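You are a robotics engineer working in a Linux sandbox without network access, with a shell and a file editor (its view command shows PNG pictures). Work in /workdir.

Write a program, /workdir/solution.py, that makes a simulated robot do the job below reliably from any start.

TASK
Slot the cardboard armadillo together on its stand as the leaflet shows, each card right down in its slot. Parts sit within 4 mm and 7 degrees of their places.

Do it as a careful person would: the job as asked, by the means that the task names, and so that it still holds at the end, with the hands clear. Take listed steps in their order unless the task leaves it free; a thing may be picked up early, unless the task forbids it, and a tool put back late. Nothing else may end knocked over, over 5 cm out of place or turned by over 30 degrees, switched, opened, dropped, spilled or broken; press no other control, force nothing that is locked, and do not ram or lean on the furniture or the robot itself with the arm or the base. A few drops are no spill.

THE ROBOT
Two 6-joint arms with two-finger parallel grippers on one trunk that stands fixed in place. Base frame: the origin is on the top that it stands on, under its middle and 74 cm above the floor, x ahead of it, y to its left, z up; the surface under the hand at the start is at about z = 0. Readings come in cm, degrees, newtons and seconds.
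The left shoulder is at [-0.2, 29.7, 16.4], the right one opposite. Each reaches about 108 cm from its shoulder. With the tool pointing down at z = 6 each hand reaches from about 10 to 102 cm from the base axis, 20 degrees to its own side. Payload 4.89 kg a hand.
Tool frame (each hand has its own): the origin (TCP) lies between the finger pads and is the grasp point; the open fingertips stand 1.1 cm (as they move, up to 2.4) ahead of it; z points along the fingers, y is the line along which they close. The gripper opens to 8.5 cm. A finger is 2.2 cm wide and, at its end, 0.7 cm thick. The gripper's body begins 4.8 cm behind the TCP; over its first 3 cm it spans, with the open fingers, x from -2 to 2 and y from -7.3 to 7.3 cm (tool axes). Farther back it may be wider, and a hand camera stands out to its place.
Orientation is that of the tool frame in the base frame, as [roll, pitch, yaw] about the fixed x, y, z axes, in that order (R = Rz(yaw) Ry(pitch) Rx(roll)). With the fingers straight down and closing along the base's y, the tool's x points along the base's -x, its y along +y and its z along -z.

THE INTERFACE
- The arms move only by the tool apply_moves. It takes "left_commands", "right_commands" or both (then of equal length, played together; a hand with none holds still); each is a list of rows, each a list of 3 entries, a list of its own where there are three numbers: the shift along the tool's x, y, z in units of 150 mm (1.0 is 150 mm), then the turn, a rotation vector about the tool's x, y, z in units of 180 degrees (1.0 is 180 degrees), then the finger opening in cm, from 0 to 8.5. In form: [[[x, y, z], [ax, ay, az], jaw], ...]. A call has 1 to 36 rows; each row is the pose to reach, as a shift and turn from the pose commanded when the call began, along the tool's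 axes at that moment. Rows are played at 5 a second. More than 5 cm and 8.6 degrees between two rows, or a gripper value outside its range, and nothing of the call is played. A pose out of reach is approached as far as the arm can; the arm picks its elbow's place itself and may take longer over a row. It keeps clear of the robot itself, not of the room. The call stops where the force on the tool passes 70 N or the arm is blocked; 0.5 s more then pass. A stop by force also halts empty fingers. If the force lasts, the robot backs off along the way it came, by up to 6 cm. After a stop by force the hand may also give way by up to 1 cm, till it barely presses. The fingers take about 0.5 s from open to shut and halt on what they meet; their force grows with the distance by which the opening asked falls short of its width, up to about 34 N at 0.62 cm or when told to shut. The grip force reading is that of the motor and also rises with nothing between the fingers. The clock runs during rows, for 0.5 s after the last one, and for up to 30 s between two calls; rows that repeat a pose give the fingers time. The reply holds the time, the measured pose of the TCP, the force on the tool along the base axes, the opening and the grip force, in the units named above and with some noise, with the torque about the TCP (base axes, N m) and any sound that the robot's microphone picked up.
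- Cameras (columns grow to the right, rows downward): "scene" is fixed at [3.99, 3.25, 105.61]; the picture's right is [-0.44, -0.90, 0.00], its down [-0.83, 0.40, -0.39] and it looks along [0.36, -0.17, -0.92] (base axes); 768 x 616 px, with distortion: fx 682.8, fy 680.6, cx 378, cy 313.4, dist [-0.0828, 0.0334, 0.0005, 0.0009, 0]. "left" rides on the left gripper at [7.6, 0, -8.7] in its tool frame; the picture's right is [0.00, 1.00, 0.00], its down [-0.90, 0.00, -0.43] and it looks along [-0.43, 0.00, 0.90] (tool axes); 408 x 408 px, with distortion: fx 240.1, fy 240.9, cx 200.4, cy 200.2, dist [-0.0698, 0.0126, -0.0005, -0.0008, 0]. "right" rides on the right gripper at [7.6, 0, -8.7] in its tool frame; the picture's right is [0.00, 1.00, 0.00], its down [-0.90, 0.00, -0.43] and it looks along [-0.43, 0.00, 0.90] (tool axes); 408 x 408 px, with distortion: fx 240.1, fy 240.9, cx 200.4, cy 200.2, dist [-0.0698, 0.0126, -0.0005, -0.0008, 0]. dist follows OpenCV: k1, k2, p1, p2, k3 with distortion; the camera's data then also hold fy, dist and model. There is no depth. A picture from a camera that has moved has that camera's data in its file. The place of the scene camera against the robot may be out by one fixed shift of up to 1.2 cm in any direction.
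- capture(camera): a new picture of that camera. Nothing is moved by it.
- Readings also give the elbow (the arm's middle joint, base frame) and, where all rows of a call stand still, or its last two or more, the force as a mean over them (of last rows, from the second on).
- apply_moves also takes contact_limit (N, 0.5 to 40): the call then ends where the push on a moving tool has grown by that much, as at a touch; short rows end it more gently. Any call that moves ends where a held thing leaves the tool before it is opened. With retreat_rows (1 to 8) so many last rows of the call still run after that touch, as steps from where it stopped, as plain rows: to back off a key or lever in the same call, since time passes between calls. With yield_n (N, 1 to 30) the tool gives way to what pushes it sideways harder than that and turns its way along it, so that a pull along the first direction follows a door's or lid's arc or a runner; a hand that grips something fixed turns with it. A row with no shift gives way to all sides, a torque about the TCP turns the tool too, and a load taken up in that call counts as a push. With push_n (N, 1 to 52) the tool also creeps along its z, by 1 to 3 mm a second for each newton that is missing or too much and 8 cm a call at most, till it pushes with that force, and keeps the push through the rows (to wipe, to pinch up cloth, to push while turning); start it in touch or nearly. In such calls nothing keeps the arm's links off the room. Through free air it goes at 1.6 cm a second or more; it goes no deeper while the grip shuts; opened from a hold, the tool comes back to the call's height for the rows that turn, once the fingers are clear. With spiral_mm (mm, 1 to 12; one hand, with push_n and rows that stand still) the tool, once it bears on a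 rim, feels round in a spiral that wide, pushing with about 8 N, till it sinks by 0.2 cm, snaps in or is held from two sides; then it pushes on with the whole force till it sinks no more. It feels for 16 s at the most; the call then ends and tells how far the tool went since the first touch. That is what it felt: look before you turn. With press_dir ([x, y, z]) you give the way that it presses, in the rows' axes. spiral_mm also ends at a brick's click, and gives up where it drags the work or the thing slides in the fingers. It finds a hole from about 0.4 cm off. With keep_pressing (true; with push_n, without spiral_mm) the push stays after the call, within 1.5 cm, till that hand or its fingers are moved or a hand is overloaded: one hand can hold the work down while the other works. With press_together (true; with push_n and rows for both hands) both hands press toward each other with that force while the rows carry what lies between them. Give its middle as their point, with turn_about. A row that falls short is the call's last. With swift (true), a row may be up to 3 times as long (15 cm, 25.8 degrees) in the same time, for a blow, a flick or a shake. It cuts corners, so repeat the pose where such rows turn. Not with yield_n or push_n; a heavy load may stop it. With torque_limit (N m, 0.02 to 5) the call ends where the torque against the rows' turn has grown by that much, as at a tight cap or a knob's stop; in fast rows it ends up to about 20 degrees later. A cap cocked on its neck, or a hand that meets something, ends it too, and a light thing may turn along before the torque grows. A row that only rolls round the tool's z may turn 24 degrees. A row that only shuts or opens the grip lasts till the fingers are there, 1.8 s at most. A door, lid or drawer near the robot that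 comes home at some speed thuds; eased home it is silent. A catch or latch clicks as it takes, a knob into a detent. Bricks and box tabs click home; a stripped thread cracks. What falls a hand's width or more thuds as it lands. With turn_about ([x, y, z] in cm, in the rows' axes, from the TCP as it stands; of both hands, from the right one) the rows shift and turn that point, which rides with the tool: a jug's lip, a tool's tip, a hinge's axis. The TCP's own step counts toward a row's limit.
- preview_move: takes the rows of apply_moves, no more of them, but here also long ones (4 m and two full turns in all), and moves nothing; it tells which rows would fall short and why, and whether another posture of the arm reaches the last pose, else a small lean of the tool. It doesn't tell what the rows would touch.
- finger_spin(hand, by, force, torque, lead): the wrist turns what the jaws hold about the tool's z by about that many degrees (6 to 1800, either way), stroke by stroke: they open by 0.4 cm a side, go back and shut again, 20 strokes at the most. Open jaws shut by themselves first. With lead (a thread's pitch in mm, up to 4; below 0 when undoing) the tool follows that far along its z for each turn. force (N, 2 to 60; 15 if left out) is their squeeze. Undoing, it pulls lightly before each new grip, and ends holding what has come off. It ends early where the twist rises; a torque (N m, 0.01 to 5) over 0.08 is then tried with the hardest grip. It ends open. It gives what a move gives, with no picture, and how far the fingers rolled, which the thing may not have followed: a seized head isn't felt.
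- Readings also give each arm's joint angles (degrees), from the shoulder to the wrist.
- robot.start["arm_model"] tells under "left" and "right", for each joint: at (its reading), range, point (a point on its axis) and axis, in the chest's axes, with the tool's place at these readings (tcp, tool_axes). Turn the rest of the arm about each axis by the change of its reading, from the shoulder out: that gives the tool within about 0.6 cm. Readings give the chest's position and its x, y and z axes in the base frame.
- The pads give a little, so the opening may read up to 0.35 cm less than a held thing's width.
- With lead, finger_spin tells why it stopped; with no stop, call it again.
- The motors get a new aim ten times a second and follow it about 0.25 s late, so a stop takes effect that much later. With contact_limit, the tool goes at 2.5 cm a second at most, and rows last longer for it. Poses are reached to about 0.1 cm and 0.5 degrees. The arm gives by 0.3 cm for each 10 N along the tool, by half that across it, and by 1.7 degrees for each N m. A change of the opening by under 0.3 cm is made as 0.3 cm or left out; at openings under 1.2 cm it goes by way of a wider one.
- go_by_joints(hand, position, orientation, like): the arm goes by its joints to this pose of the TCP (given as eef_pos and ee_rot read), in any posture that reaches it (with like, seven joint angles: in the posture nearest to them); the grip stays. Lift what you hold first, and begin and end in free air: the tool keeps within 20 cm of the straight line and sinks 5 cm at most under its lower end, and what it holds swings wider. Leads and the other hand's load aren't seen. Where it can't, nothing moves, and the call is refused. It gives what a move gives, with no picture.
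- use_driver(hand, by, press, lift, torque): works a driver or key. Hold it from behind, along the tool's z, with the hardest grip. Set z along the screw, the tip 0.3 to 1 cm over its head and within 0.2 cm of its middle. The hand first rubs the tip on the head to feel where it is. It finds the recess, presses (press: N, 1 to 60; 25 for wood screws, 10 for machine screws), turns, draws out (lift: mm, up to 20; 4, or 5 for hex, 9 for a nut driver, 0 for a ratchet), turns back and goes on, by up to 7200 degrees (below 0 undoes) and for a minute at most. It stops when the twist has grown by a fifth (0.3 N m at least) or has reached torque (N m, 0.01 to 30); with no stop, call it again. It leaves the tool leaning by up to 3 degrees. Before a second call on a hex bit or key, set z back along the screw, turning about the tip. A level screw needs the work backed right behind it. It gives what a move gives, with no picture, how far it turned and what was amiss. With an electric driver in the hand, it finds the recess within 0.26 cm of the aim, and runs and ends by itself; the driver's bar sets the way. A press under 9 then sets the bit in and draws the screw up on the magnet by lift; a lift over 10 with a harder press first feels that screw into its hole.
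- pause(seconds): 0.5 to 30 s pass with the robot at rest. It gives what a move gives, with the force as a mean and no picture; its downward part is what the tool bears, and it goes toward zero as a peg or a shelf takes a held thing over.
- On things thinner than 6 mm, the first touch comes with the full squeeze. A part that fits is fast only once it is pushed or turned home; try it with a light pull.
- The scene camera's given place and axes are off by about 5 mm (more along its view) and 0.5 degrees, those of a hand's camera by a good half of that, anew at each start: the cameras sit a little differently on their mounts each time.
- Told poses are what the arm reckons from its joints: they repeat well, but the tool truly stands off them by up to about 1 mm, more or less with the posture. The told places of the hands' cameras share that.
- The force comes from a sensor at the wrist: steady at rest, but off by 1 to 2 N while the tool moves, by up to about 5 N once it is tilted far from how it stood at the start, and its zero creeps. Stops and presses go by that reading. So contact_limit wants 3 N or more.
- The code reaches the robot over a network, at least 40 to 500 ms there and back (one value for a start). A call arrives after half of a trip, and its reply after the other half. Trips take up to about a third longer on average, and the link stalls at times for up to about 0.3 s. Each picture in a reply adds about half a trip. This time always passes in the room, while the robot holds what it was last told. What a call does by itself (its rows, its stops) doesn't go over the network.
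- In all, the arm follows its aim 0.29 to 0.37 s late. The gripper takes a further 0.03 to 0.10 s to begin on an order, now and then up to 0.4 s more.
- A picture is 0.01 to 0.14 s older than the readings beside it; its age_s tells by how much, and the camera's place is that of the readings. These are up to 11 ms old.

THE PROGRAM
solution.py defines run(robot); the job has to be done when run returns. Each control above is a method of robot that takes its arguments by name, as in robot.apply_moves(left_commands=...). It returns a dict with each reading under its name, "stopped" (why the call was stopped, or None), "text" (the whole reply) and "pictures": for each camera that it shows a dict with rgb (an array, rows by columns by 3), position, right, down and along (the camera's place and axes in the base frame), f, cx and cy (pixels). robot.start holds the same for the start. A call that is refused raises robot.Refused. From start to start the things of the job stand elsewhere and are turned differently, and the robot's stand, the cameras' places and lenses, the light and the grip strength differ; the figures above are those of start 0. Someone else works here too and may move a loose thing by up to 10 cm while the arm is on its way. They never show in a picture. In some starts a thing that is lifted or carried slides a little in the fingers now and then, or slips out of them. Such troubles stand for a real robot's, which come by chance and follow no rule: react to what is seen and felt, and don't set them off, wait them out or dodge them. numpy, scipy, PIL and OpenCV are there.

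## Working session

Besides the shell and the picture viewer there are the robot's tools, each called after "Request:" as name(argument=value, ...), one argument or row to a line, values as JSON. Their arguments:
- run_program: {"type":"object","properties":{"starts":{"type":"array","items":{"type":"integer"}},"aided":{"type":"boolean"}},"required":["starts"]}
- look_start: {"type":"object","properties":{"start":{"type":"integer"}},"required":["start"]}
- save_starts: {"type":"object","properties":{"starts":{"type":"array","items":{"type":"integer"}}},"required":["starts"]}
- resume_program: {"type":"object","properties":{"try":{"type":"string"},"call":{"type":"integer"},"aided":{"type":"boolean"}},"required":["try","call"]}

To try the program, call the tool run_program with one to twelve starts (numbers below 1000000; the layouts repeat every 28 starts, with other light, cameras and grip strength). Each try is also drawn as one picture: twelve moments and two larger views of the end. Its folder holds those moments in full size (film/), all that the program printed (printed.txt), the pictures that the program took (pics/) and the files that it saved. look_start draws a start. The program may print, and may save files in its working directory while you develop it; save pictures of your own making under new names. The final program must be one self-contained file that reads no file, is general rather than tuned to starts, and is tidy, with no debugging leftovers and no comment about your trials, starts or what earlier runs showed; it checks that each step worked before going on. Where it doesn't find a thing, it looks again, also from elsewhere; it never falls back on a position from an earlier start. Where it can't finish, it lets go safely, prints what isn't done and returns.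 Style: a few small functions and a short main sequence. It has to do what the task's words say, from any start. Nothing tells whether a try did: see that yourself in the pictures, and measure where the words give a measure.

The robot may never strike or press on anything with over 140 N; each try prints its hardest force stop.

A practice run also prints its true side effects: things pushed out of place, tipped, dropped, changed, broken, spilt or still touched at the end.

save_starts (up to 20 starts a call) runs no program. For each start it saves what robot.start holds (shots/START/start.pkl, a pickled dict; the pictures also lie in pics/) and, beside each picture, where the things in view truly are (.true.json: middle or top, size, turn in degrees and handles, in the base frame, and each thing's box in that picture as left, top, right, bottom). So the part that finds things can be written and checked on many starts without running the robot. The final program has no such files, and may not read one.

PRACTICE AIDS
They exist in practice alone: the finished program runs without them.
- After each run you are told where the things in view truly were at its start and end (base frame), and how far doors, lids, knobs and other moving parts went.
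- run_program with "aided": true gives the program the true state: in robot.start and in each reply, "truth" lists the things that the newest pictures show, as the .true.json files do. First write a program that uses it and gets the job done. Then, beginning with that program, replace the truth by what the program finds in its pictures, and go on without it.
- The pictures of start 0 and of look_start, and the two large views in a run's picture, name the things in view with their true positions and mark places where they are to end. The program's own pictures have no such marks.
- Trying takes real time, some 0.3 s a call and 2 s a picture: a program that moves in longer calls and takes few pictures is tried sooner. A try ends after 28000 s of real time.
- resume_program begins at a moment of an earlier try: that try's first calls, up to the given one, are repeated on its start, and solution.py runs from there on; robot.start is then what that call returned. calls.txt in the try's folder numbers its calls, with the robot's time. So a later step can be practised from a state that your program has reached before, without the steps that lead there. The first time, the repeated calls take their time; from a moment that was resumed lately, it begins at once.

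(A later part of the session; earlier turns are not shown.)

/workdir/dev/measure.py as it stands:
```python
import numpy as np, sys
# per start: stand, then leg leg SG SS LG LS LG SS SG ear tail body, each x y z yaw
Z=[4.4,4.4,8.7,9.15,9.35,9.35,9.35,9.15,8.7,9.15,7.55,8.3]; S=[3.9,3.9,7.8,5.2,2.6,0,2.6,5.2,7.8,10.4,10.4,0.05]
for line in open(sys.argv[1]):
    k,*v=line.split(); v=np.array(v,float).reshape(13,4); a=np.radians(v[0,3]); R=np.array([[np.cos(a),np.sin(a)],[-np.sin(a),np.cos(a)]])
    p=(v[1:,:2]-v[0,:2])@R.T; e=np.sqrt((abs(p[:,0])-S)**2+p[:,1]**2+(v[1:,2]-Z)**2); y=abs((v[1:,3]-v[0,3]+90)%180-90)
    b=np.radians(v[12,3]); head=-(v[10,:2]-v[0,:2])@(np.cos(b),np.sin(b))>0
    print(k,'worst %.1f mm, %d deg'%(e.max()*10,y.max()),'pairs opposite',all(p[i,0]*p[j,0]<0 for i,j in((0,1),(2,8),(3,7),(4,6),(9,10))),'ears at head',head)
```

View /workdir/view/a.png

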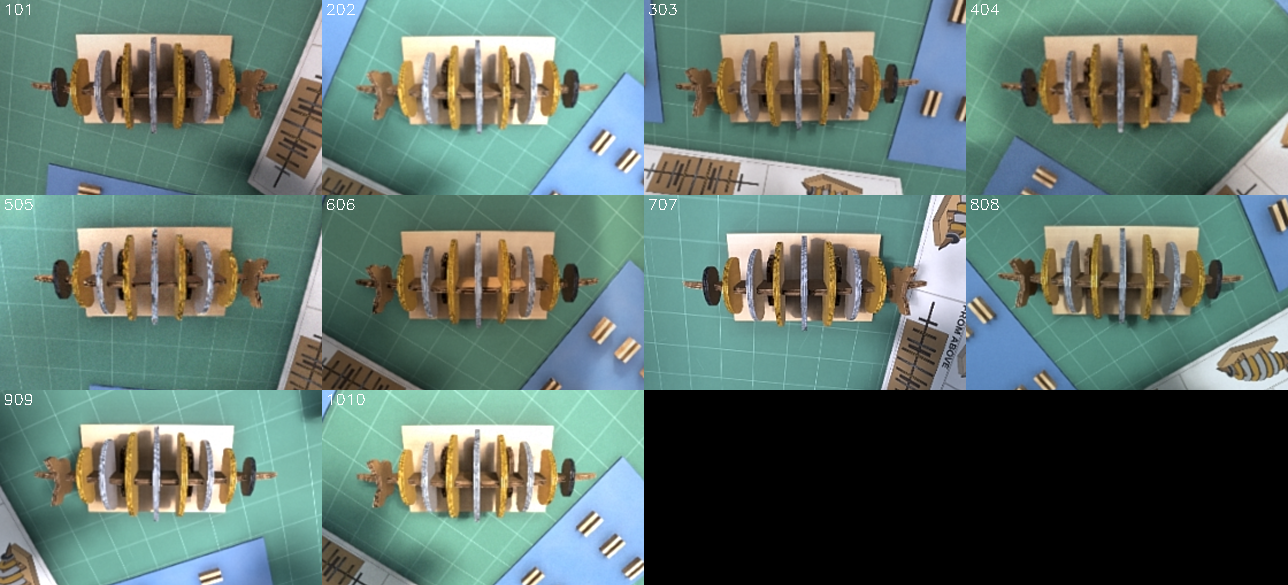

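Request:
run_program(
  starts=[2800,2803,2805,2808,2810,2815,2826,2811,2827,2821],
)

```text
start 2800: the program ran to its end; ended at 893 s after 397 calls; force stops 0; side effects: none; picture: runs/038_start2800/film.png
truly, at the start (base frame, cm): slotted stand middle [36.2, -6.2, 1.2], turned 159.0 degrees; leg card middle [38.7, 23.3, 4.0], turned -93.0 degrees; leg card middle [38.4, 17.8, 4.0], turned -93.0 degrees; small gold band middle [42.0, -23.8, 3.7], turned -98.0 degrees; small silver band middle [27.5, -26.5, 4.4], turned -98.0 degrees; large gold band middle [40.6, -33.3, 4.8], turned -98.0 degrees; large silver band middle [26.8, -31.3, 5.0], turned -98.0 degrees; large gold band middle [26.1, -36.0, 4.8], turned -98.0 degrees; small silver band middle [28.2, -21.8, 4.4], turned -98.0 degrees; small gold band middle [41.3, -28.6, 3.7], turned -98.0 degrees; ear card middle [26.7, 23.8, 3.9], turned -93.0 degrees; black tail ring middle [26.4, 18.3, 2.9], turned -93.0 degrees; long body card middle [32.9, 29.5, 4.3], turned 177.0 degrees; armadillo leaflet middle [61.0, -2.0, 13.3], turned -90.0 degrees; band board middle [34.0, -29.9, 1.0], turned -98.0 degrees; yellow duster middle [24.2, -62.8, 1.5], its own corners [[33.6, -69.1, 0.1], [30.9, -54.0, 2.0], [14.4, -58.0, 0.1], [21.9, -73.4, 0.1]], 30% lying open
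truly, at the end (base frame, cm): slotted stand middle [36.3, -6.2, 1.2], turned 158.0 degrees; leg card middle [32.6, -4.8, 4.4], turned 159.0 degrees; leg card middle [39.9, -7.7, 4.4], turned 158.0 degrees; small gold band middle [29.0, -3.4, 8.7], turned 158.0 degrees; small silver band middle [41.1, -8.1, 9.1], turned -22.0 degrees; large gold band middle [38.7, -7.2, 9.3], turned -22.0 degrees; large silver band middle [36.3, -6.2, 9.3], turned -22.0 degrees; large gold band middle [33.9, -5.3, 9.3], turned -21.0 degrees; small silver band middle [31.5, -4.3, 9.1], turned 159.0 degrees; small gold band middle [43.5, -9.1, 8.7], turned -21.0 degrees; ear card middle [46.1, -10.1, 9.1], turned -22.0 degrees; black tail ring middle [26.5, -2.4, 7.5], turned 158.0 degrees; long body card middle [36.2, -6.2, 8.3], turned 158.0 degrees; armadillo leaflet middle [61.0, -2.0, 13.3], turned -90.0 degrees; red painting t-shirt middle [31.9, 58.7, 3.2], its own corners (two of the hem, then the upper outer ends) [[31.4, 66.6, 0.1], [32.4, 59.4, 0.1], [22.1, 53.8, 0.1], [39.6, 64.2, 0.1]], the middle of its top edge [29.7, 50.4, 0.5], 21% lying open; band board middle [34.0, -30.1, 1.0], turned -98.0 degrees

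start 2803: the program ran to its end; ended at 834 s after 395 calls; force stops 0; side effects: none; picture: runs/038_start2803/film.png
truly, at the start (base frame, cm): slotted stand middle [35.7, -17.6, 1.2], turned -160.0 degrees; leg card middle [44.0, 11.6, 4.0], turned -89.0 degrees; leg card middle [44.0, 6.1, 4.0], turned -89.0 degrees; small gold band middle [47.2, -32.1, 3.7], turned -91.0 degrees; small silver band middle [33.1, -36.6, 4.4], turned -91.0 degrees; large gold band middle [47.0, -41.7, 4.8], turned -91.0 degrees; large silver band middle [33.0, -41.4, 5.0], turned -91.0 degrees; large gold band middle [32.9, -46.2, 4.8], turned -91.0 degrees; small silver band middle [33.2, -31.8, 4.4], turned -91.0 degrees; small gold band middle [47.1, -36.9, 3.7], turned -91.0 degrees; ear card middle [32.0, 11.5, 3.9], turned -89.0 degrees; black tail ring middle [32.0, 6.0, 2.9], turned -89.0 degrees; long body card middle [37.8, 17.6, 4.3], turned -179.0 degrees; armadillo leaflet middle [66.0, -12.0, 13.3], turned -90.0 degrees; yellow duster middle [29.2, -72.8, 1.5], its own corners [[38.6, -79.1, 0.1], [35.9, -64.0, 2.0], [19.4, -68.0, 0.1], [26.9, -83.4, 0.1]], 30% lying open; body board middle [38.0, 11.6, 1.0], turned -89.0 degrees
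truly, at the end (base frame, cm): slotted stand middle [35.7, -17.6, 1.2], turned -160.0 degrees; leg card middle [32.1, -18.9, 4.4], turned -160.0 degrees; leg card middle [39.4, -16.2, 4.4], turned -160.0 degrees; small gold band middle [43.1, -14.9, 8.7], turned -159.0 degrees; small silver band middle [30.8, -19.4, 9.1], turned 20.0 degrees; large gold band middle [38.2, -16.7, 9.3], turned 20.0 degrees; large silver band middle [35.7, -17.6, 9.3], turned 20.0 degrees; large gold band middle [33.3, -18.5, 9.3], turned 20.0 degrees; small silver band middle [40.6, -15.8, 9.1], turned -160.0 degrees; small gold band middle [28.4, -20.3, 8.7], turned 20.0 degrees; ear card middle [45.6, -14.0, 9.1], turned -159.0 degrees; black tail ring middle [25.9, -21.2, 7.5], turned 21.0 degrees; long body card middle [35.7, -17.6, 8.3], turned -160.0 degrees; band board middle [40.1, -39.2, 1.0], turned -91.0 degrees; armadillo leaflet middle [66.0, -12.0, 13.3], turned -90.0 degrees; body board middle [38.0, 11.5, 1.0], turned -89.0 degrees

start 2805: the program ran to its end; ended at 988 s after 458 calls; force stops 0; side effects: none; picture: runs/038_start2805/film.png
truly, at the start (base frame, cm): slotted stand middle [41.9, -0.7, 1.2], turned -33.0 degrees; leg card middle [43.9, 29.7, 4.0], turned -89.0 degrees; leg card middle [44.0, 24.2, 4.0], turned -89.0 degrees; small gold band middle [47.4, -19.1, 3.7], turned -96.0 degrees; small silver band middle [33.0, -22.5, 4.4], turned -96.0 degrees; large gold band middle [46.5, -28.6, 4.8], turned -96.0 degrees; large silver band middle [32.5, -27.3, 5.0], turned -96.0 degrees; large gold band middle [32.1, -32.0, 4.8], turned -96.0 degrees; small silver band middle [33.5, -17.7, 4.4], turned -96.0 degrees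; small gold band middle [46.9, -23.8, 3.7], turned -96.0 degrees; ear card middle [31.9, 29.5, 3.9], turned -89.0 degrees; black tail ring middle [32.0, 24.0, 2.9], turned -89.0 degrees; long body card middle [37.7, 35.6, 4.3], turned -179.0 degrees; armadillo leaflet middle [66.0, 3.8, 13.3], turned -89.0 degrees; body board middle [37.9, 29.6, 1.0], turned -89.0 degrees; band board middle [39.7, -25.5, 1.0], turned -96.0 degrees
truly, at the end (base frame, cm): slotted stand middle [41.9, -0.9, 1.2], turned -33.0 degrees; leg card middle [38.6, 1.2, 4.4], turned 147.0 degrees; leg card middle [45.1, -3.1, 4.4], turned 147.0 degrees; small gold band middle [35.3, 3.3, 8.7], turned 147.0 degrees; small silver band middle [46.2, -3.8, 9.2], turned -33.0 degrees; large gold band middle [44.0, -2.4, 9.3], turned -33.0 degrees; large silver band middle [41.9, -1.0, 9.3], turned -33.0 degrees; large gold band middle [39.7, 0.5, 9.3], turned 147.0 degrees; small silver band middle [37.5, 1.9, 9.1], turned 147.0 degrees; small gold band middle [48.4, -5.2, 8.7], turned -33.0 degrees; ear card middle [50.7, -6.7, 9.1], turned -33.0 degrees; black tail ring middle [33.1, 4.8, 7.5], turned 146.0 degrees; long body card middle [41.8, -0.9, 8.3], turned 147.0 degrees; armadillo leaflet middle [66.0, 3.8, 13.3], turned -89.0 degrees; red painting t-shirt middle [36.9, 63.7, 3.2], its own corners (two of the hem, then the upper outer ends) [[36.4, 71.6, 0.1], [37.4, 64.4, 0.1], [27.1, 58.8, 0.1], [44.6, 69.2, 0.1]], the middle of its top edge [34.7, 55.4, 0.5], 21% lying open; body board middle [37.9, 29.4, 1.0], turned -89.0 degrees
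first large gold band: it slipped out of the fingers
first large gold band: it slipped out of the fingers
second large gold band: it slipped out of the fingers

start 2808: the program ran to its end; ended at 1025 s after 443 calls; force stops 0; side effects: none; picture: runs/038_start2808/film.png
truly, at the start (base frame, cm): slotted stand middle [39.3, -11.6, 1.2], turned -19.0 degrees; leg card middle [43.6, 15.5, 4.0], turned -93.0 degrees; leg card middle [43.4, 10.0, 4.0], turned -93.0 degrees; small gold band middle [44.7, -26.1, 3.7], turned -88.0 degrees; small silver band middle [30.9, -31.4, 4.4], turned -88.0 degrees; large gold band middle [45.0, -35.7, 4.8], turned -88.0 degrees; large silver band middle [31.0, -36.2, 5.0], turned -88.0 degrees; large gold band middle [31.2, -41.0, 4.8], turned -88.0 degrees; small silver band middle [30.7, -26.6, 4.4], turned -88.0 degrees; small gold band middle [44.9, -30.9, 3.7], turned -88.0 degrees; ear card middle [31.6, 16.0, 3.9], turned -93.0 degrees; black tail ring middle [31.4, 10.5, 2.9], turned -93.0 degrees; long body card middle [37.8, 21.7, 4.3], turned 177.0 degrees; armadillo leaflet middle [66.2, -7.7, 13.3], turned -89.0 degrees; body board middle [37.6, 15.7, 1.0], turned -93.0 degrees; band board middle [37.9, -33.6, 1.0], turned -88.0 degrees
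truly, at the end (base frame, cm): slotted stand middle [39.3, -11.5, 1.2], turned -19.0 degrees; leg card middle [35.7, -10.2, 4.4], turned 160.0 degrees; leg card middle [43.1, -12.8, 4.4], turned 160.0 degrees; small gold band middle [32.0, -8.8, 8.7], turned 160.0 degrees; small silver band middle [44.2, -13.2, 9.1], turned -20.0 degrees; large gold band middle [41.8, -12.4, 9.3], turned -20.0 degrees; large silver band middle [39.4, -11.5, 9.3], turned -19.0 degrees; large gold band middle [36.9, -10.6, 9.3], turned -19.0 degrees; small silver band middle [34.5, -9.7, 9.1], turned 160.0 degrees; small gold band middle [46.7, -14.1, 8.7], turned -19.0 degrees; ear card middle [49.2, -15.0, 9.1], turned -20.0 degrees; black tail ring middle [29.5, -7.9, 7.5], turned 160.0 degrees; long body card middle [39.3, -11.4, 8.3], turned 160.0 degrees; red painting t-shirt middle [36.9, 53.7, 3.2], its own corners (two of the hem, then the upper outer ends) [[36.4, 61.6, 0.1], [37.4, 54.4, 0.1], [27.1, 48.8, 0.1], [44.6, 59.2, 0.1]], the middle of its top edge [34.7, 45.4, 0.5], 21% lying open; armadillo leaflet middle [66.2, -7.7, 13.3], turned -89.0 degrees; body board middle [37.6, 15.9, 1.0], turned -92.0 degrees
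second leg card: it slipped out of the fingers
second small gold band: it slipped out of the fingers
second small gold band: the right hand cannot get there

start 2810: the program ran to its end; ended at 905 s after 395 calls; force stops 0; side effects: none; picture: runs/038_start2810/film.png
truly, at the start (base frame, cm): slotted stand middle [38.3, -17.9, 1.2], turned 37.0 degrees; leg card middle [44.0, 15.0, 4.0], turned -90.0 degrees; leg card middle [44.0, 9.5, 4.0], turned -90.0 degrees; small gold band middle [45.8, -33.2, 3.7], turned -88.0 degrees; small silver band middle [31.9, -38.4, 4.4], turned -88.0 degrees; large gold band middle [46.0, -42.8, 4.8], turned -88.0 degrees; large silver band middle [32.1, -43.2, 5.0], turned -88.0 degrees; large gold band middle [32.2, -48.0, 4.8], turned -88.0 degrees; small silver band middle [31.8, -33.6, 4.4], turned -88.0 degrees; small gold band middle [45.9, -38.0, 3.7], turned -88.0 degrees; ear card middle [32.0, 15.0, 3.9], turned -90.0 degrees; black tail ring middle [32.0, 9.5, 2.9], turned -90.0 degrees; long body card middle [37.9, 21.0, 4.3], turned -180.0 degrees; armadillo leaflet middle [66.7, -7.1, 13.3], turned -90.0 degrees; yellow duster middle [29.2, -72.8, 1.5], its own corners [[38.6, -79.1, 0.1], [35.9, -64.0, 2.0], [19.4, -68.0, 0.1], [26.9, -83.4, 0.1]], 30% lying open; body board middle [38.0, 15.0, 1.0], turned -90.0 degrees
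truly, at the end (base frame, cm): slotted stand middle [38.3, -17.9, 1.2], turned 37.0 degrees; leg card middle [35.1, -20.2, 4.4], turned -143.0 degrees; leg card middle [41.4, -15.5, 4.4], turned -143.0 degrees; small gold band middle [44.5, -13.2, 8.7], turned -143.0 degrees; small silver band middle [34.1, -21.0, 9.1], turned -143.0 degrees; large gold band middle [40.4, -16.3, 9.3], turned -143.0 degrees; large silver band middle [38.3, -17.9, 9.3], turned -144.0 degrees; large gold band middle [36.2, -19.5, 9.3], turned -143.0 degrees; small silver band middle [42.4, -14.8, 9.1], turned -143.0 degrees; small gold band middle [32.0, -22.6, 8.7], turned -144.0 degrees; ear card middle [46.7, -11.7, 9.1], turned -143.0 degrees; black tail ring middle [29.9, -24.2, 7.5], turned -144.0 degrees; long body card middle [38.2, -18.0, 8.3], turned -143.0 degrees; red painting t-shirt middle [36.9, 48.7, 3.2], its own corners (two of the hem, then the upper outer ends) [[36.4, 56.6, 0.1], [37.4, 49.4, 0.1], [27.1, 43.8, 0.1], [44.6, 54.2, 0.1]], the middle of its top edge [34.7, 40.4, 0.5], 21% lying open; armadillo leaflet middle [66.7, -7.1, 13.3], turned -90.0 degrees; band board middle [39.0, -40.9, 1.0], turned -88.0 degrees

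start 2815: the program ran to its end; ended at 860 s after 399 calls; force stops 0; side effects: none; picture: runs/038_start2815/film.png
truly, at the start (base frame, cm): slotted stand middle [33.4, -14.3, 1.2], turned -74.0 degrees; leg card middle [38.7, 15.1, 4.0], turned -92.0 degrees; leg card middle [38.5, 9.6, 4.0], turned -92.0 degrees; small gold band middle [39.1, -31.0, 3.7], turned -78.0 degrees; small silver band middle [26.5, -38.7, 4.4], turned -78.0 degrees; large gold band middle [41.2, -40.4, 4.8], turned -78.0 degrees; large silver band middle [27.5, -43.4, 5.0], turned -78.0 degrees; large gold band middle [28.5, -48.1, 4.8], turned -78.0 degrees; small silver band middle [25.4, -34.0, 4.4], turned -78.0 degrees; small gold band middle [40.1, -35.7, 3.7], turned -78.0 degrees; ear card middle [26.7, 15.6, 3.9], turned -92.0 degrees; black tail ring middle [26.5, 10.1, 2.9], turned -92.0 degrees; long body card middle [32.9, 21.3, 4.3], turned 178.0 degrees; armadillo leaflet middle [61.0, -12.0, 13.3], turned -90.0 degrees; yellow duster middle [24.2, -72.8, 1.5], its own corners [[33.6, -79.1, 0.1], [30.9, -64.0, 2.0], [14.4, -68.0, 0.1], [21.9, -83.4, 0.1]], 30% lying open; body board middle [32.7, 15.3, 1.0], turned -92.0 degrees
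truly, at the end (base frame, cm): slotted stand middle [33.5, -14.3, 1.2], turned -74.0 degrees; leg card middle [32.4, -10.6, 4.4], turned -74.0 degrees; leg card middle [34.6, -18.1, 4.4], turned -74.0 degrees; small gold band middle [31.3, -6.9, 8.7], turned -74.0 degrees; small silver band middle [34.9, -19.4, 9.1], turned -74.0 degrees; large gold band middle [34.2, -16.9, 9.3], turned -74.0 degrees; large silver band middle [33.4, -14.4, 9.3], turned -74.0 degrees; large gold band middle [32.7, -11.8, 9.3], turned -74.0 degrees; small silver band middle [32.0, -9.4, 9.1], turned -73.0 degrees; small gold band middle [35.6, -21.9, 8.7], turned -74.0 degrees; ear card middle [36.4, -24.4, 9.1], turned -73.0 degrees; black tail ring middle [30.5, -4.3, 7.5], turned -74.0 degrees; long body card middle [33.4, -14.3, 8.3], turned 106.0 degrees; red painting t-shirt middle [31.9, 48.7, 3.2], its own corners (two of the hem, then the upper outer ends) [[31.4, 56.6, 0.1], [32.4, 49.4, 0.1], [22.1, 43.8, 0.1], [39.6, 54.2, 0.1]], the middle of its top edge [29.7, 40.4, 0.5], 21% lying open; armadillo leaflet middle [61.0, -12.0, 13.3], turned -90.0 degrees; band board middle [33.8, -39.6, 1.0], turned -77.0 degrees

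start 2826: the program ran to its end; ended at 869 s after 428 calls; force stops 0; side effects: none; picture: runs/038_start2826/film.png
truly, at the start (base frame, cm): slotted stand middle [31.2, -6.7, 1.2], turned -160.0 degrees; leg card middle [39.0, 25.0, 4.0], turned -90.0 degrees; leg card middle [39.0, 19.5, 4.0], turned -90.0 degrees; small gold band middle [39.4, -21.0, 3.7], turned -90.0 degrees; small silver band middle [25.4, -25.9, 4.4], turned -90.0 degrees; large gold band middle [39.4, -30.6, 4.8], turned -90.0 degrees; large silver band middle [25.4, -30.7, 5.0], turned -90.0 degrees; large gold band middle [25.4, -35.5, 4.8], turned -90.0 degrees; small silver band middle [25.4, -21.1, 4.4], turned -90.0 degrees; small gold band middle [39.4, -25.8, 3.7], turned -90.0 degrees; ear card middle [27.0, 25.0, 3.9], turned -90.0 degrees; black tail ring middle [27.0, 19.5, 2.9], turned -90.0 degrees; long body card middle [32.9, 31.0, 4.3], turned -180.0 degrees; armadillo leaflet middle [61.1, 4.0, 13.3], turned -89.0 degrees; band board middle [32.4, -28.2, 1.0], turned -90.0 degrees; body board middle [33.0, 25.0, 1.0], turned -90.0 degrees
truly, at the end (base frame, cm): slotted stand middle [31.2, -6.7, 1.2], turned -160.0 degrees; leg card middle [27.5, -8.0, 4.4], turned -160.0 degrees; leg card middle [34.8, -5.3, 4.4], turned -159.0 degrees; small gold band middle [38.4, -3.9, 8.7], turned -160.0 degrees; small silver band middle [26.3, -8.5, 9.1], turned 21.0 degrees; large gold band middle [33.6, -5.7, 9.3], turned 21.0 degrees; large silver band middle [31.2, -6.7, 9.3], turned 21.0 degrees; large gold band middle [28.7, -7.6, 9.3], turned 21.0 degrees; small silver band middle [36.0, -4.8, 9.1], turned -160.0 degrees; small gold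 band middle [23.8, -9.4, 8.7], turned 21.0 degrees; ear card middle [41.0, -2.9, 9.1], turned -159.0 degrees; black tail ring middle [21.3, -10.3, 7.5], turned 21.0 degrees; long body card middle [31.1, -6.7, 8.3], turned -159.0 degrees; red painting t-shirt middle [31.9, 58.7, 3.2], its own corners (two of the hem, then the upper outer ends) [[31.4, 66.6, 0.1], [32.4, 59.4, 0.1], [22.1, 53.8, 0.1], [39.6, 64.2, 0.1]], the middle of its top edge [29.7, 50.4, 0.5], 21% lying open; band board middle [32.4, -28.3, 1.0], turned -90.0 degrees; armadillo leaflet middle [61.1, 4.0, 13.3], turned -89.0 degrees
second small gold band: it slipped out of the fingers

start 2811: the program ran to its end; ended at 804 s after 398 calls; force stops 0; side effects: none; picture: runs/038_start2811/film.png
truly, at the start (base frame, cm): slotted stand middle [35.5, -7.3, 1.2], turned -109.0 degrees; leg card middle [39.0, 15.0, 4.0], turned -90.0 degrees; leg card middle [39.0, 9.5, 4.0], turned -90.0 degrees; small gold band middle [41.0, -32.8, 3.7], turned -91.0 degrees; small silver band middle [26.8, -37.3, 4.4], turned -91.0 degrees; large gold band middle [40.7, -42.4, 4.8], turned -91.0 degrees; large silver band middle [26.7, -42.1, 5.0], turned -91.0 degrees; large gold band middle [26.6, -46.8, 4.8], turned -91.0 degrees; small silver band middle [27.0, -32.5, 4.4], turned -91.0 degrees; small gold band middle [40.8, -37.6, 3.7], turned -91.0 degrees; ear card middle [27.0, 15.0, 3.9], turned -90.0 degrees; black tail ring middle [27.0, 9.5, 2.9], turned -90.0 degrees; long body card middle [32.9, 21.0, 4.3], turned -180.0 degrees; armadillo leaflet middle [61.4, -14.1, 13.3], turned -90.0 degrees; band board middle [33.8, -39.8, 1.0], turned -91.0 degrees; body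 board middle [33.0, 15.0, 1.0], turned -90.0 degrees
truly, at the end (base frame, cm): slotted stand middle [35.5, -7.3, 1.2], turned -109.0 degrees; leg card middle [34.3, -11.0, 4.4], turned -109.0 degrees; leg card middle [36.8, -3.6, 4.4], turned -109.0 degrees; small gold band middle [38.1, 0.1, 8.7], turned -108.0 degrees; small silver band middle [33.9, -12.2, 9.1], turned -110.0 degrees; large gold band middle [34.8, -9.7, 9.3], turned -109.0 degrees; large silver band middle [35.6, -7.3, 9.3], turned -109.0 degrees; large gold band middle [36.4, -4.8, 9.3], turned -109.0 degrees; small silver band middle [37.2, -2.4, 9.1], turned -109.0 degrees; small gold band middle [33.1, -14.7, 8.7], turned -108.0 degrees; ear card middle [32.3, -17.2, 9.1], turned -108.0 degrees; black tail ring middle [38.9, 2.7, 7.5], turned -109.0 degrees; long body card middle [35.6, -7.2, 8.3], turned 72.0 degrees; red painting t-shirt middle [31.9, 48.7, 3.2], its own corners (two of the hem, then the upper outer ends) [[31.4, 56.6, 0.1], [32.4, 49.4, 0.1], [22.1, 43.8, 0.1], [39.6, 54.2, 0.1]], the middle of its top edge [29.7, 40.4, 0.5], 21% lying open; armadillo leaflet middle [61.4, -14.1, 13.3], turned -90.0 degrees; body board middle [33.0, 14.9, 1.0], turned -90.0 degrees

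start 2827: the program ran to its end; ended at 911 s after 396 calls; force stops 0; side effects: none; picture: runs/038_start2827/film.png
truly, at the start (base frame, cm): slotted stand middle [34.5, -10.8, 1.2], turned -6.0 degrees; leg card middle [44.0, 20.0, 4.0], turned -90.0 degrees; leg card middle [44.0, 14.5, 4.0], turned -90.0 degrees; small gold band middle [46.7, -28.0, 3.7], turned -91.0 degrees; small silver band middle [32.5, -32.4, 4.4], turned -91.0 degrees; large gold band middle [46.4, -37.6, 4.8], turned -91.0 degrees; large silver band middle [32.4, -37.2, 5.0], turned -91.0 degrees; large gold band middle [32.3, -42.0, 4.8], turned -91.0 degrees; small silver band middle [32.7, -27.6, 4.4], turned -91.0 degrees; small gold band middle [46.5, -32.8, 3.7], turned -91.0 degrees; ear card middle [32.0, 20.0, 3.9], turned -90.0 degrees; black tail ring middle [32.0, 14.5, 2.9], turned -90.0 degrees; long body card middle [37.9, 26.0, 4.3], turned -180.0 degrees; armadillo leaflet middle [65.0, -7.7, 13.3], turned -90.0 degrees; body board middle [38.0, 20.0, 1.0], turned -90.0 degrees; band board middle [39.5, -35.0, 1.0], turned -91.0 degrees
truly, at the end (base frame, cm): slotted stand middle [34.5, -10.8, 1.2], turned -6.0 degrees; leg card middle [30.7, -10.4, 4.4], turned 174.0 degrees; leg card middle [38.4, -11.2, 4.4], turned 174.0 degrees; small gold band middle [26.7, -10.0, 8.7], turned 174.0 degrees; small silver band middle [39.7, -11.3, 9.1], turned -6.0 degrees; large gold band middle [37.1, -11.1, 9.3], turned -6.0 degrees; large silver band middle [34.5, -10.8, 9.3], turned -6.0 degrees; large gold band middle [31.9, -10.5, 9.3], turned -6.0 degrees; small silver band middle [29.4, -10.2, 9.1], turned 174.0 degrees; small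 gold band middle [42.3, -11.6, 8.7], turned -6.0 degrees; ear card middle [45.0, -11.9, 9.1], turned -6.0 degrees; black tail ring middle [24.1, -9.7, 7.5], turned 174.0 degrees; long body card middle [34.4, -10.8, 8.3], turned 174.0 degrees; red painting t-shirt middle [36.9, 53.7, 3.2], its own corners (two of the hem, then the upper outer ends) [[36.4, 61.6, 0.1], [37.4, 54.4, 0.1], [27.1, 48.8, 0.1], [44.6, 59.2, 0.1]], the middle of its top edge [34.7, 45.4, 0.5], 21% lying open; armadillo leaflet middle [65.0, -7.7, 13.3], turned -90.0 degrees; band board middle [39.5, -35.0, 1.0], turned -91.0 degrees

start 2821: the program ran to its end; ended at 981 s after 474 calls; force stops 0; side effects: none; picture: runs/038_start2821/film.png
truly, at the start (base frame, cm): slotted stand middle [26.2, -8.8, 1.2], turned -81.0 degrees; leg card middle [32.9, 17.9, 4.0], turned -99.0 degrees; leg card middle [32.0, 12.4, 4.0], turned -99.0 degrees; small gold band middle [36.9, -26.4, 3.7], turned -92.0 degrees; small silver band middle [22.7, -30.6, 4.4], turned -92.0 degrees; large gold band middle [36.5, -36.0, 4.8], turned -92.0 degrees; large silver band middle [22.5, -35.4, 5.0], turned -92.0 degrees; large gold band middle [22.3, -40.2, 4.8], turned -92.0 degrees; small silver band middle [22.9, -25.8, 4.4], turned -92.0 degrees; small gold band middle [36.7, -31.2, 3.7], turned -92.0 degrees; ear card middle [21.1, 19.8, 3.9], turned -99.0 degrees; black tail ring middle [20.2, 14.4, 2.9], turned -99.0 degrees; long body card middle [27.9, 24.8, 4.3], turned 171.0 degrees; armadillo leaflet middle [56.0, -7.0, 13.3], turned -90.0 degrees; band board middle [29.6, -33.3, 1.0], turned -92.0 degrees; body board middle [27.0, 18.8, 1.0], turned -99.0 degrees
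truly, at the end (base frame, cm): slotted stand middle [26.2, -8.8, 1.2], turned -80.0 degrees; leg card middle [25.5, -4.9, 4.4], turned 100.0 degrees; leg card middle [26.8, -12.6, 4.4], turned -80.0 degrees; small gold band middle [24.8, -1.0, 8.7], turned -81.0 degrees; small silver band middle [26.9, -13.8, 9.2], turned -81.0 degrees; large gold band middle [26.5, -11.3, 9.3], turned -81.0 degrees; large silver band middle [26.1, -8.7, 9.3], turned -80.0 degrees; large gold band middle [25.7, -6.2, 9.3], turned -80.0 degrees; small silver band middle [25.2, -3.6, 9.1], turned -81.0 degrees; small gold band middle [27.4, -16.4, 8.7], turned -81.0 degrees; ear card middle [27.8, -19.1, 9.1], turned -80.0 degrees; black tail ring middle [24.4, 1.6, 7.5], turned -80.0 degrees; long body card middle [26.1, -8.6, 8.3], turned 99.0 degrees; red painting t-shirt middle [26.9, 53.7, 3.2], its own corners (two of the hem, then the upper outer ends) [[26.4, 61.6, 0.1], [27.4, 54.4, 0.1], [17.1, 48.8, 0.1], [34.6, 59.2, 0.1]], the middle of its top edge [24.7, 45.4, 0.5], 21% lying open; armadillo leaflet middle [56.0, -7.0, 13.3], turned -90.0 degrees; band board middle [29.6, -33.3, 1.0], turned -92.0 degrees
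second leg card: it slipped out of the fingers
second large gold band: it slipped out of the fingers
```

```bash
cd /workdir; cmp solution.py dev/solution_037.py && cmp solution.py runs/038_start2800/solution.py && echo "solution unchanged"
cat > /tmp/e038.txt <<'E'
2800 36.3 -6.2 1.2 158 32.6 -4.8 4.4 159 39.9 -7.7 4.4 158 29.0 -3.4 8.7 158 41.1 -8.1 9.1 -22 38.7 -7.2 9.3 -22 36.3 -6.2 9.3 -22 33.9 -5.3 9.3 -21 31.5 -4.3 9.1 159 43.5 -9.1 8.7 -21 46.1 -10.1 9.1 -22 26.5 -2.4 7.5 158 36.2 -6.2 8.3 158
2803 35.7 -17.6 1.2 -160 32.1 -18.9 4.4 -160 39.4 -16.2 4.4 -160 43.1 -14.9 8.7 -159 30.8 -19.4 9.1 20 38.2 -16.7 9.3 20 35.7 -17.6 9.3 20 33.3 -18.5 9.3 20 40.6 -15.8 9.1 -160 28.4 -20.3 8.7 20 45.6 -14.0 9.1 -159 25.9 -21.2 7.5 21 35.7 -17.6 8.3 -160
2805 41.9 -0.9 1.2 -33 38.6 1.2 4.4 147 45.1 -3.1 4.4 147 35.3 3.3 8.7 147 46.2 -3.8 9.2 -33 44.0 -2.4 9.3 -33 41.9 -1.0 9.3 -33 39.7 0.5 9.3 147 37.5 1.9 9.1 147 48.4 -5.2 8.7 -33 50.7 -6.7 9.1 -33 33.1 4.8 7.5 146 41.8 -0.9 8.3 147
2808 39.3 -11.5 1.2 -19 35.7 -10.2 4.4 160 43.1 -12.8 4.4 160 32.0 -8.8 8.7 160 44.2 -13.2 9.1 -20 41.8 -12.4 9.3 -20 39.4 -11.5 9.3 -19 36.9 -10.6 9.3 -19 34.5 -9.7 9.1 160 46.7 -14.1 8.7 -19 49.2 -15.0 9.1 -20 29.5 -7.9 7.5 160 39.3 -11.4 8.3 160
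2810 38.3 -17.9 1.2 37 35.1 -20.2 4.4 -143 41.4 -15.5 4.4 -143 44.5 -13.2 8.7 -143 34.1 -21.0 9.1 -143 40.4 -16.3 9.3 -143 38.3 -17.9 9.3 -144 36.2 -19.5 9.3 -143 42.4 -14.8 9.1 -143 32.0 -22.6 8.7 -144 46.7 -11.7 9.1 -143 29.9 -24.2 7.5 -144 38.2 -18.0 8.3 -143
2815 33.5 -14.3 1.2 -74 32.4 -10.6 4.4 -74 34.6 -18.1 4.4 -74 31.3 -6.9 8.7 -74 34.9 -19.4 9.1 -74 34.2 -16.9 9.3 -74 33.4 -14.4 9.3 -74 32.7 -11.8 9.3 -74 32.0 -9.4 9.1 -73 35.6 -21.9 8.7 -74 36.4 -24.4 9.1 -73 30.5 -4.3 7.5 -74 33.4 -14.3 8.3 106
2826 31.2 -6.7 1.2 -160 27.5 -8.0 4.4 -160 34.8 -5.3 4.4 -159 38.4 -3.9 8.7 -160 26.3 -8.5 9.1 21 33.6 -5.7 9.3 21 31.2 -6.7 9.3 21 28.7 -7.6 9.3 21 36.0 -4.8 9.1 -160 23.8 -9.4 8.7 21 41.0 -2.9 9.1 -159 21.3 -10.3 7.5 21 31.1 -6.7 8.3 -159
2811 35.5 -7.3 1.2 -109 34.3 -11.0 4.4 -109 36.8 -3.6 4.4 -109 38.1 0.1 8.7 -108 33.9 -12.2 9.1 -110 34.8 -9.7 9.3 -109 35.6 -7.3 9.3 -109 36.4 -4.8 9.3 -109 37.2 -2.4 9.1 -109 33.1 -14.7 8.7 -108 32.3 -17.2 9.1 -108 38.9 2.7 7.5 -109 35.6 -7.2 8.3 72
2827 34.5 -10.8 1.2 -6 30.7 -10.4 4.4 174 38.4 -11.2 4.4 174 26.7 -10.0 8.7 174 39.7 -11.3 9.1 -6 37.1 -11.1 9.3 -6 34.5 -10.8 9.3 -6 31.9 -10.5 9.3 -6 29.4 -10.2 9.1 174 42.3 -11.6 8.7 -6 45.0 -11.9 9.1 -6 24.1 -9.7 7.5 174 34.4 -10.8 8.3 174
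2821 26.2 -8.8 1.2 -80 25.5 -4.9 4.4 100 26.8 -12.6 4.4 -80 24.8 -1.0 8.7 -81 26.9 -13.8 9.2 -81 26.5 -11.3 9.3 -81 26.1 -8.7 9.3 -80 25.7 -6.2 9.3 -80 25.2 -3.6 9.1 -81 27.4 -16.4 8.7 -81 27.8 -19.1 9.1 -80 24.4 1.6 7.5 -80 26.1 -8.6 8.3 99
E
python3 dev/measure.py /tmp/e038.txt; echo slips: $(cat runs/03[78]_start*/printed.txt | grep -c slipped) in $(grep -l slipped runs/03[78]_start*/printed.txt | wc -l) tries; cat runs/03[78]_start*/printed.txt | grep -v slipped; grep -n "open(\|truth\|pickle\|#" solution.py | cut -c1-170
python3 - <<'E'
import glob,cv2,numpy as np
ims=[]
for k in (2800,2803,2805,2808,2810,2815,2826,2811,2827,2821):
    f=sorted(glob.glob(f'/workdir/runs/038_start{k}/pics/*_right.png'))[-1]; im=cv2.imread(f)[50:220,64:344]
    im=cv2.resize(im,None,fx=1.15,fy=1.15,interpolation=cv2.INTER_CUBIC); cv2.putText(im,str(k),(3,14),0,0.5,(255,255,255),1); ims.append(im)
ims+=[ims[0]*0]*2
cv2.imwrite('/workdir/view/a.png',np.vstack([np.hstack(ims[i:i+4]) for i in (0,4,8)]))
E
```

```text
solution unchanged
2800 worst 1.9 mm, 1 deg pairs opposite True ears at head True
2803 worst 1.4 mm, 1 deg pairs opposite True ears at head True
2805 worst 1.6 mm, 1 deg pairs opposite True ears at head True
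2808 worst 2.2 mm, 1 deg pairs opposite True ears at head True
2810 worst 1.2 mm, 1 deg pairs opposite True ears at head True
2815 worst 1.5 mm, 1 deg pairs opposite True ears at head True
2826 worst 2.5 mm, 1 deg pairs opposite True ears at head True
2811 worst 2.0 mm, 1 deg pairs opposite True ears at head True
2827 worst 1.7 mm, 0 deg pairs opposite True ears at head True
2821 worst 2.4 mm, 1 deg pairs opposite True ears at head True
slips: 13 in 7 tries
second small gold band: the right hand cannot get there
23:# ---------------------------------------------------------------- geometry
68:# ---------------------------------------------------------------- the kit
151:# holder: its place on the board; s, z: its foot's place along and over the stand. The rest are heights over the foot:
152:# bite: of the fingertips that hold it; lead: of the work that it goes into; clear: the lowest that fingertips may go there
155:# tool: its pose in the card's frame
247:# ---------------------------------------------------------------- seeing
445:# ---------------------------------------------------------------- moving
449:    spot = None  # where the card in work was last held or seen, once it has left its holder
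585:# ---------------------------------------------------------------- the job
897:        hand.grip(1.3)  # shut fingertips can wedge in the card's top and take it along
900:        if card.shape in (TAIL, EARS):  # these two have play in their notches, so a last pinch sets them square
```

View /workdir/view/a.png

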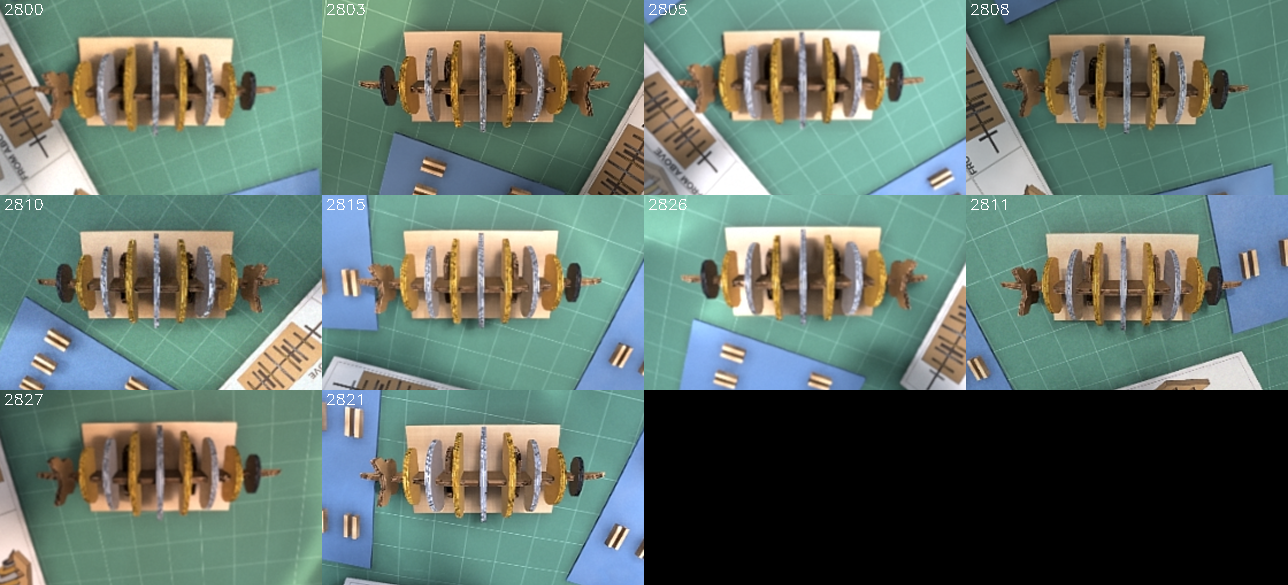

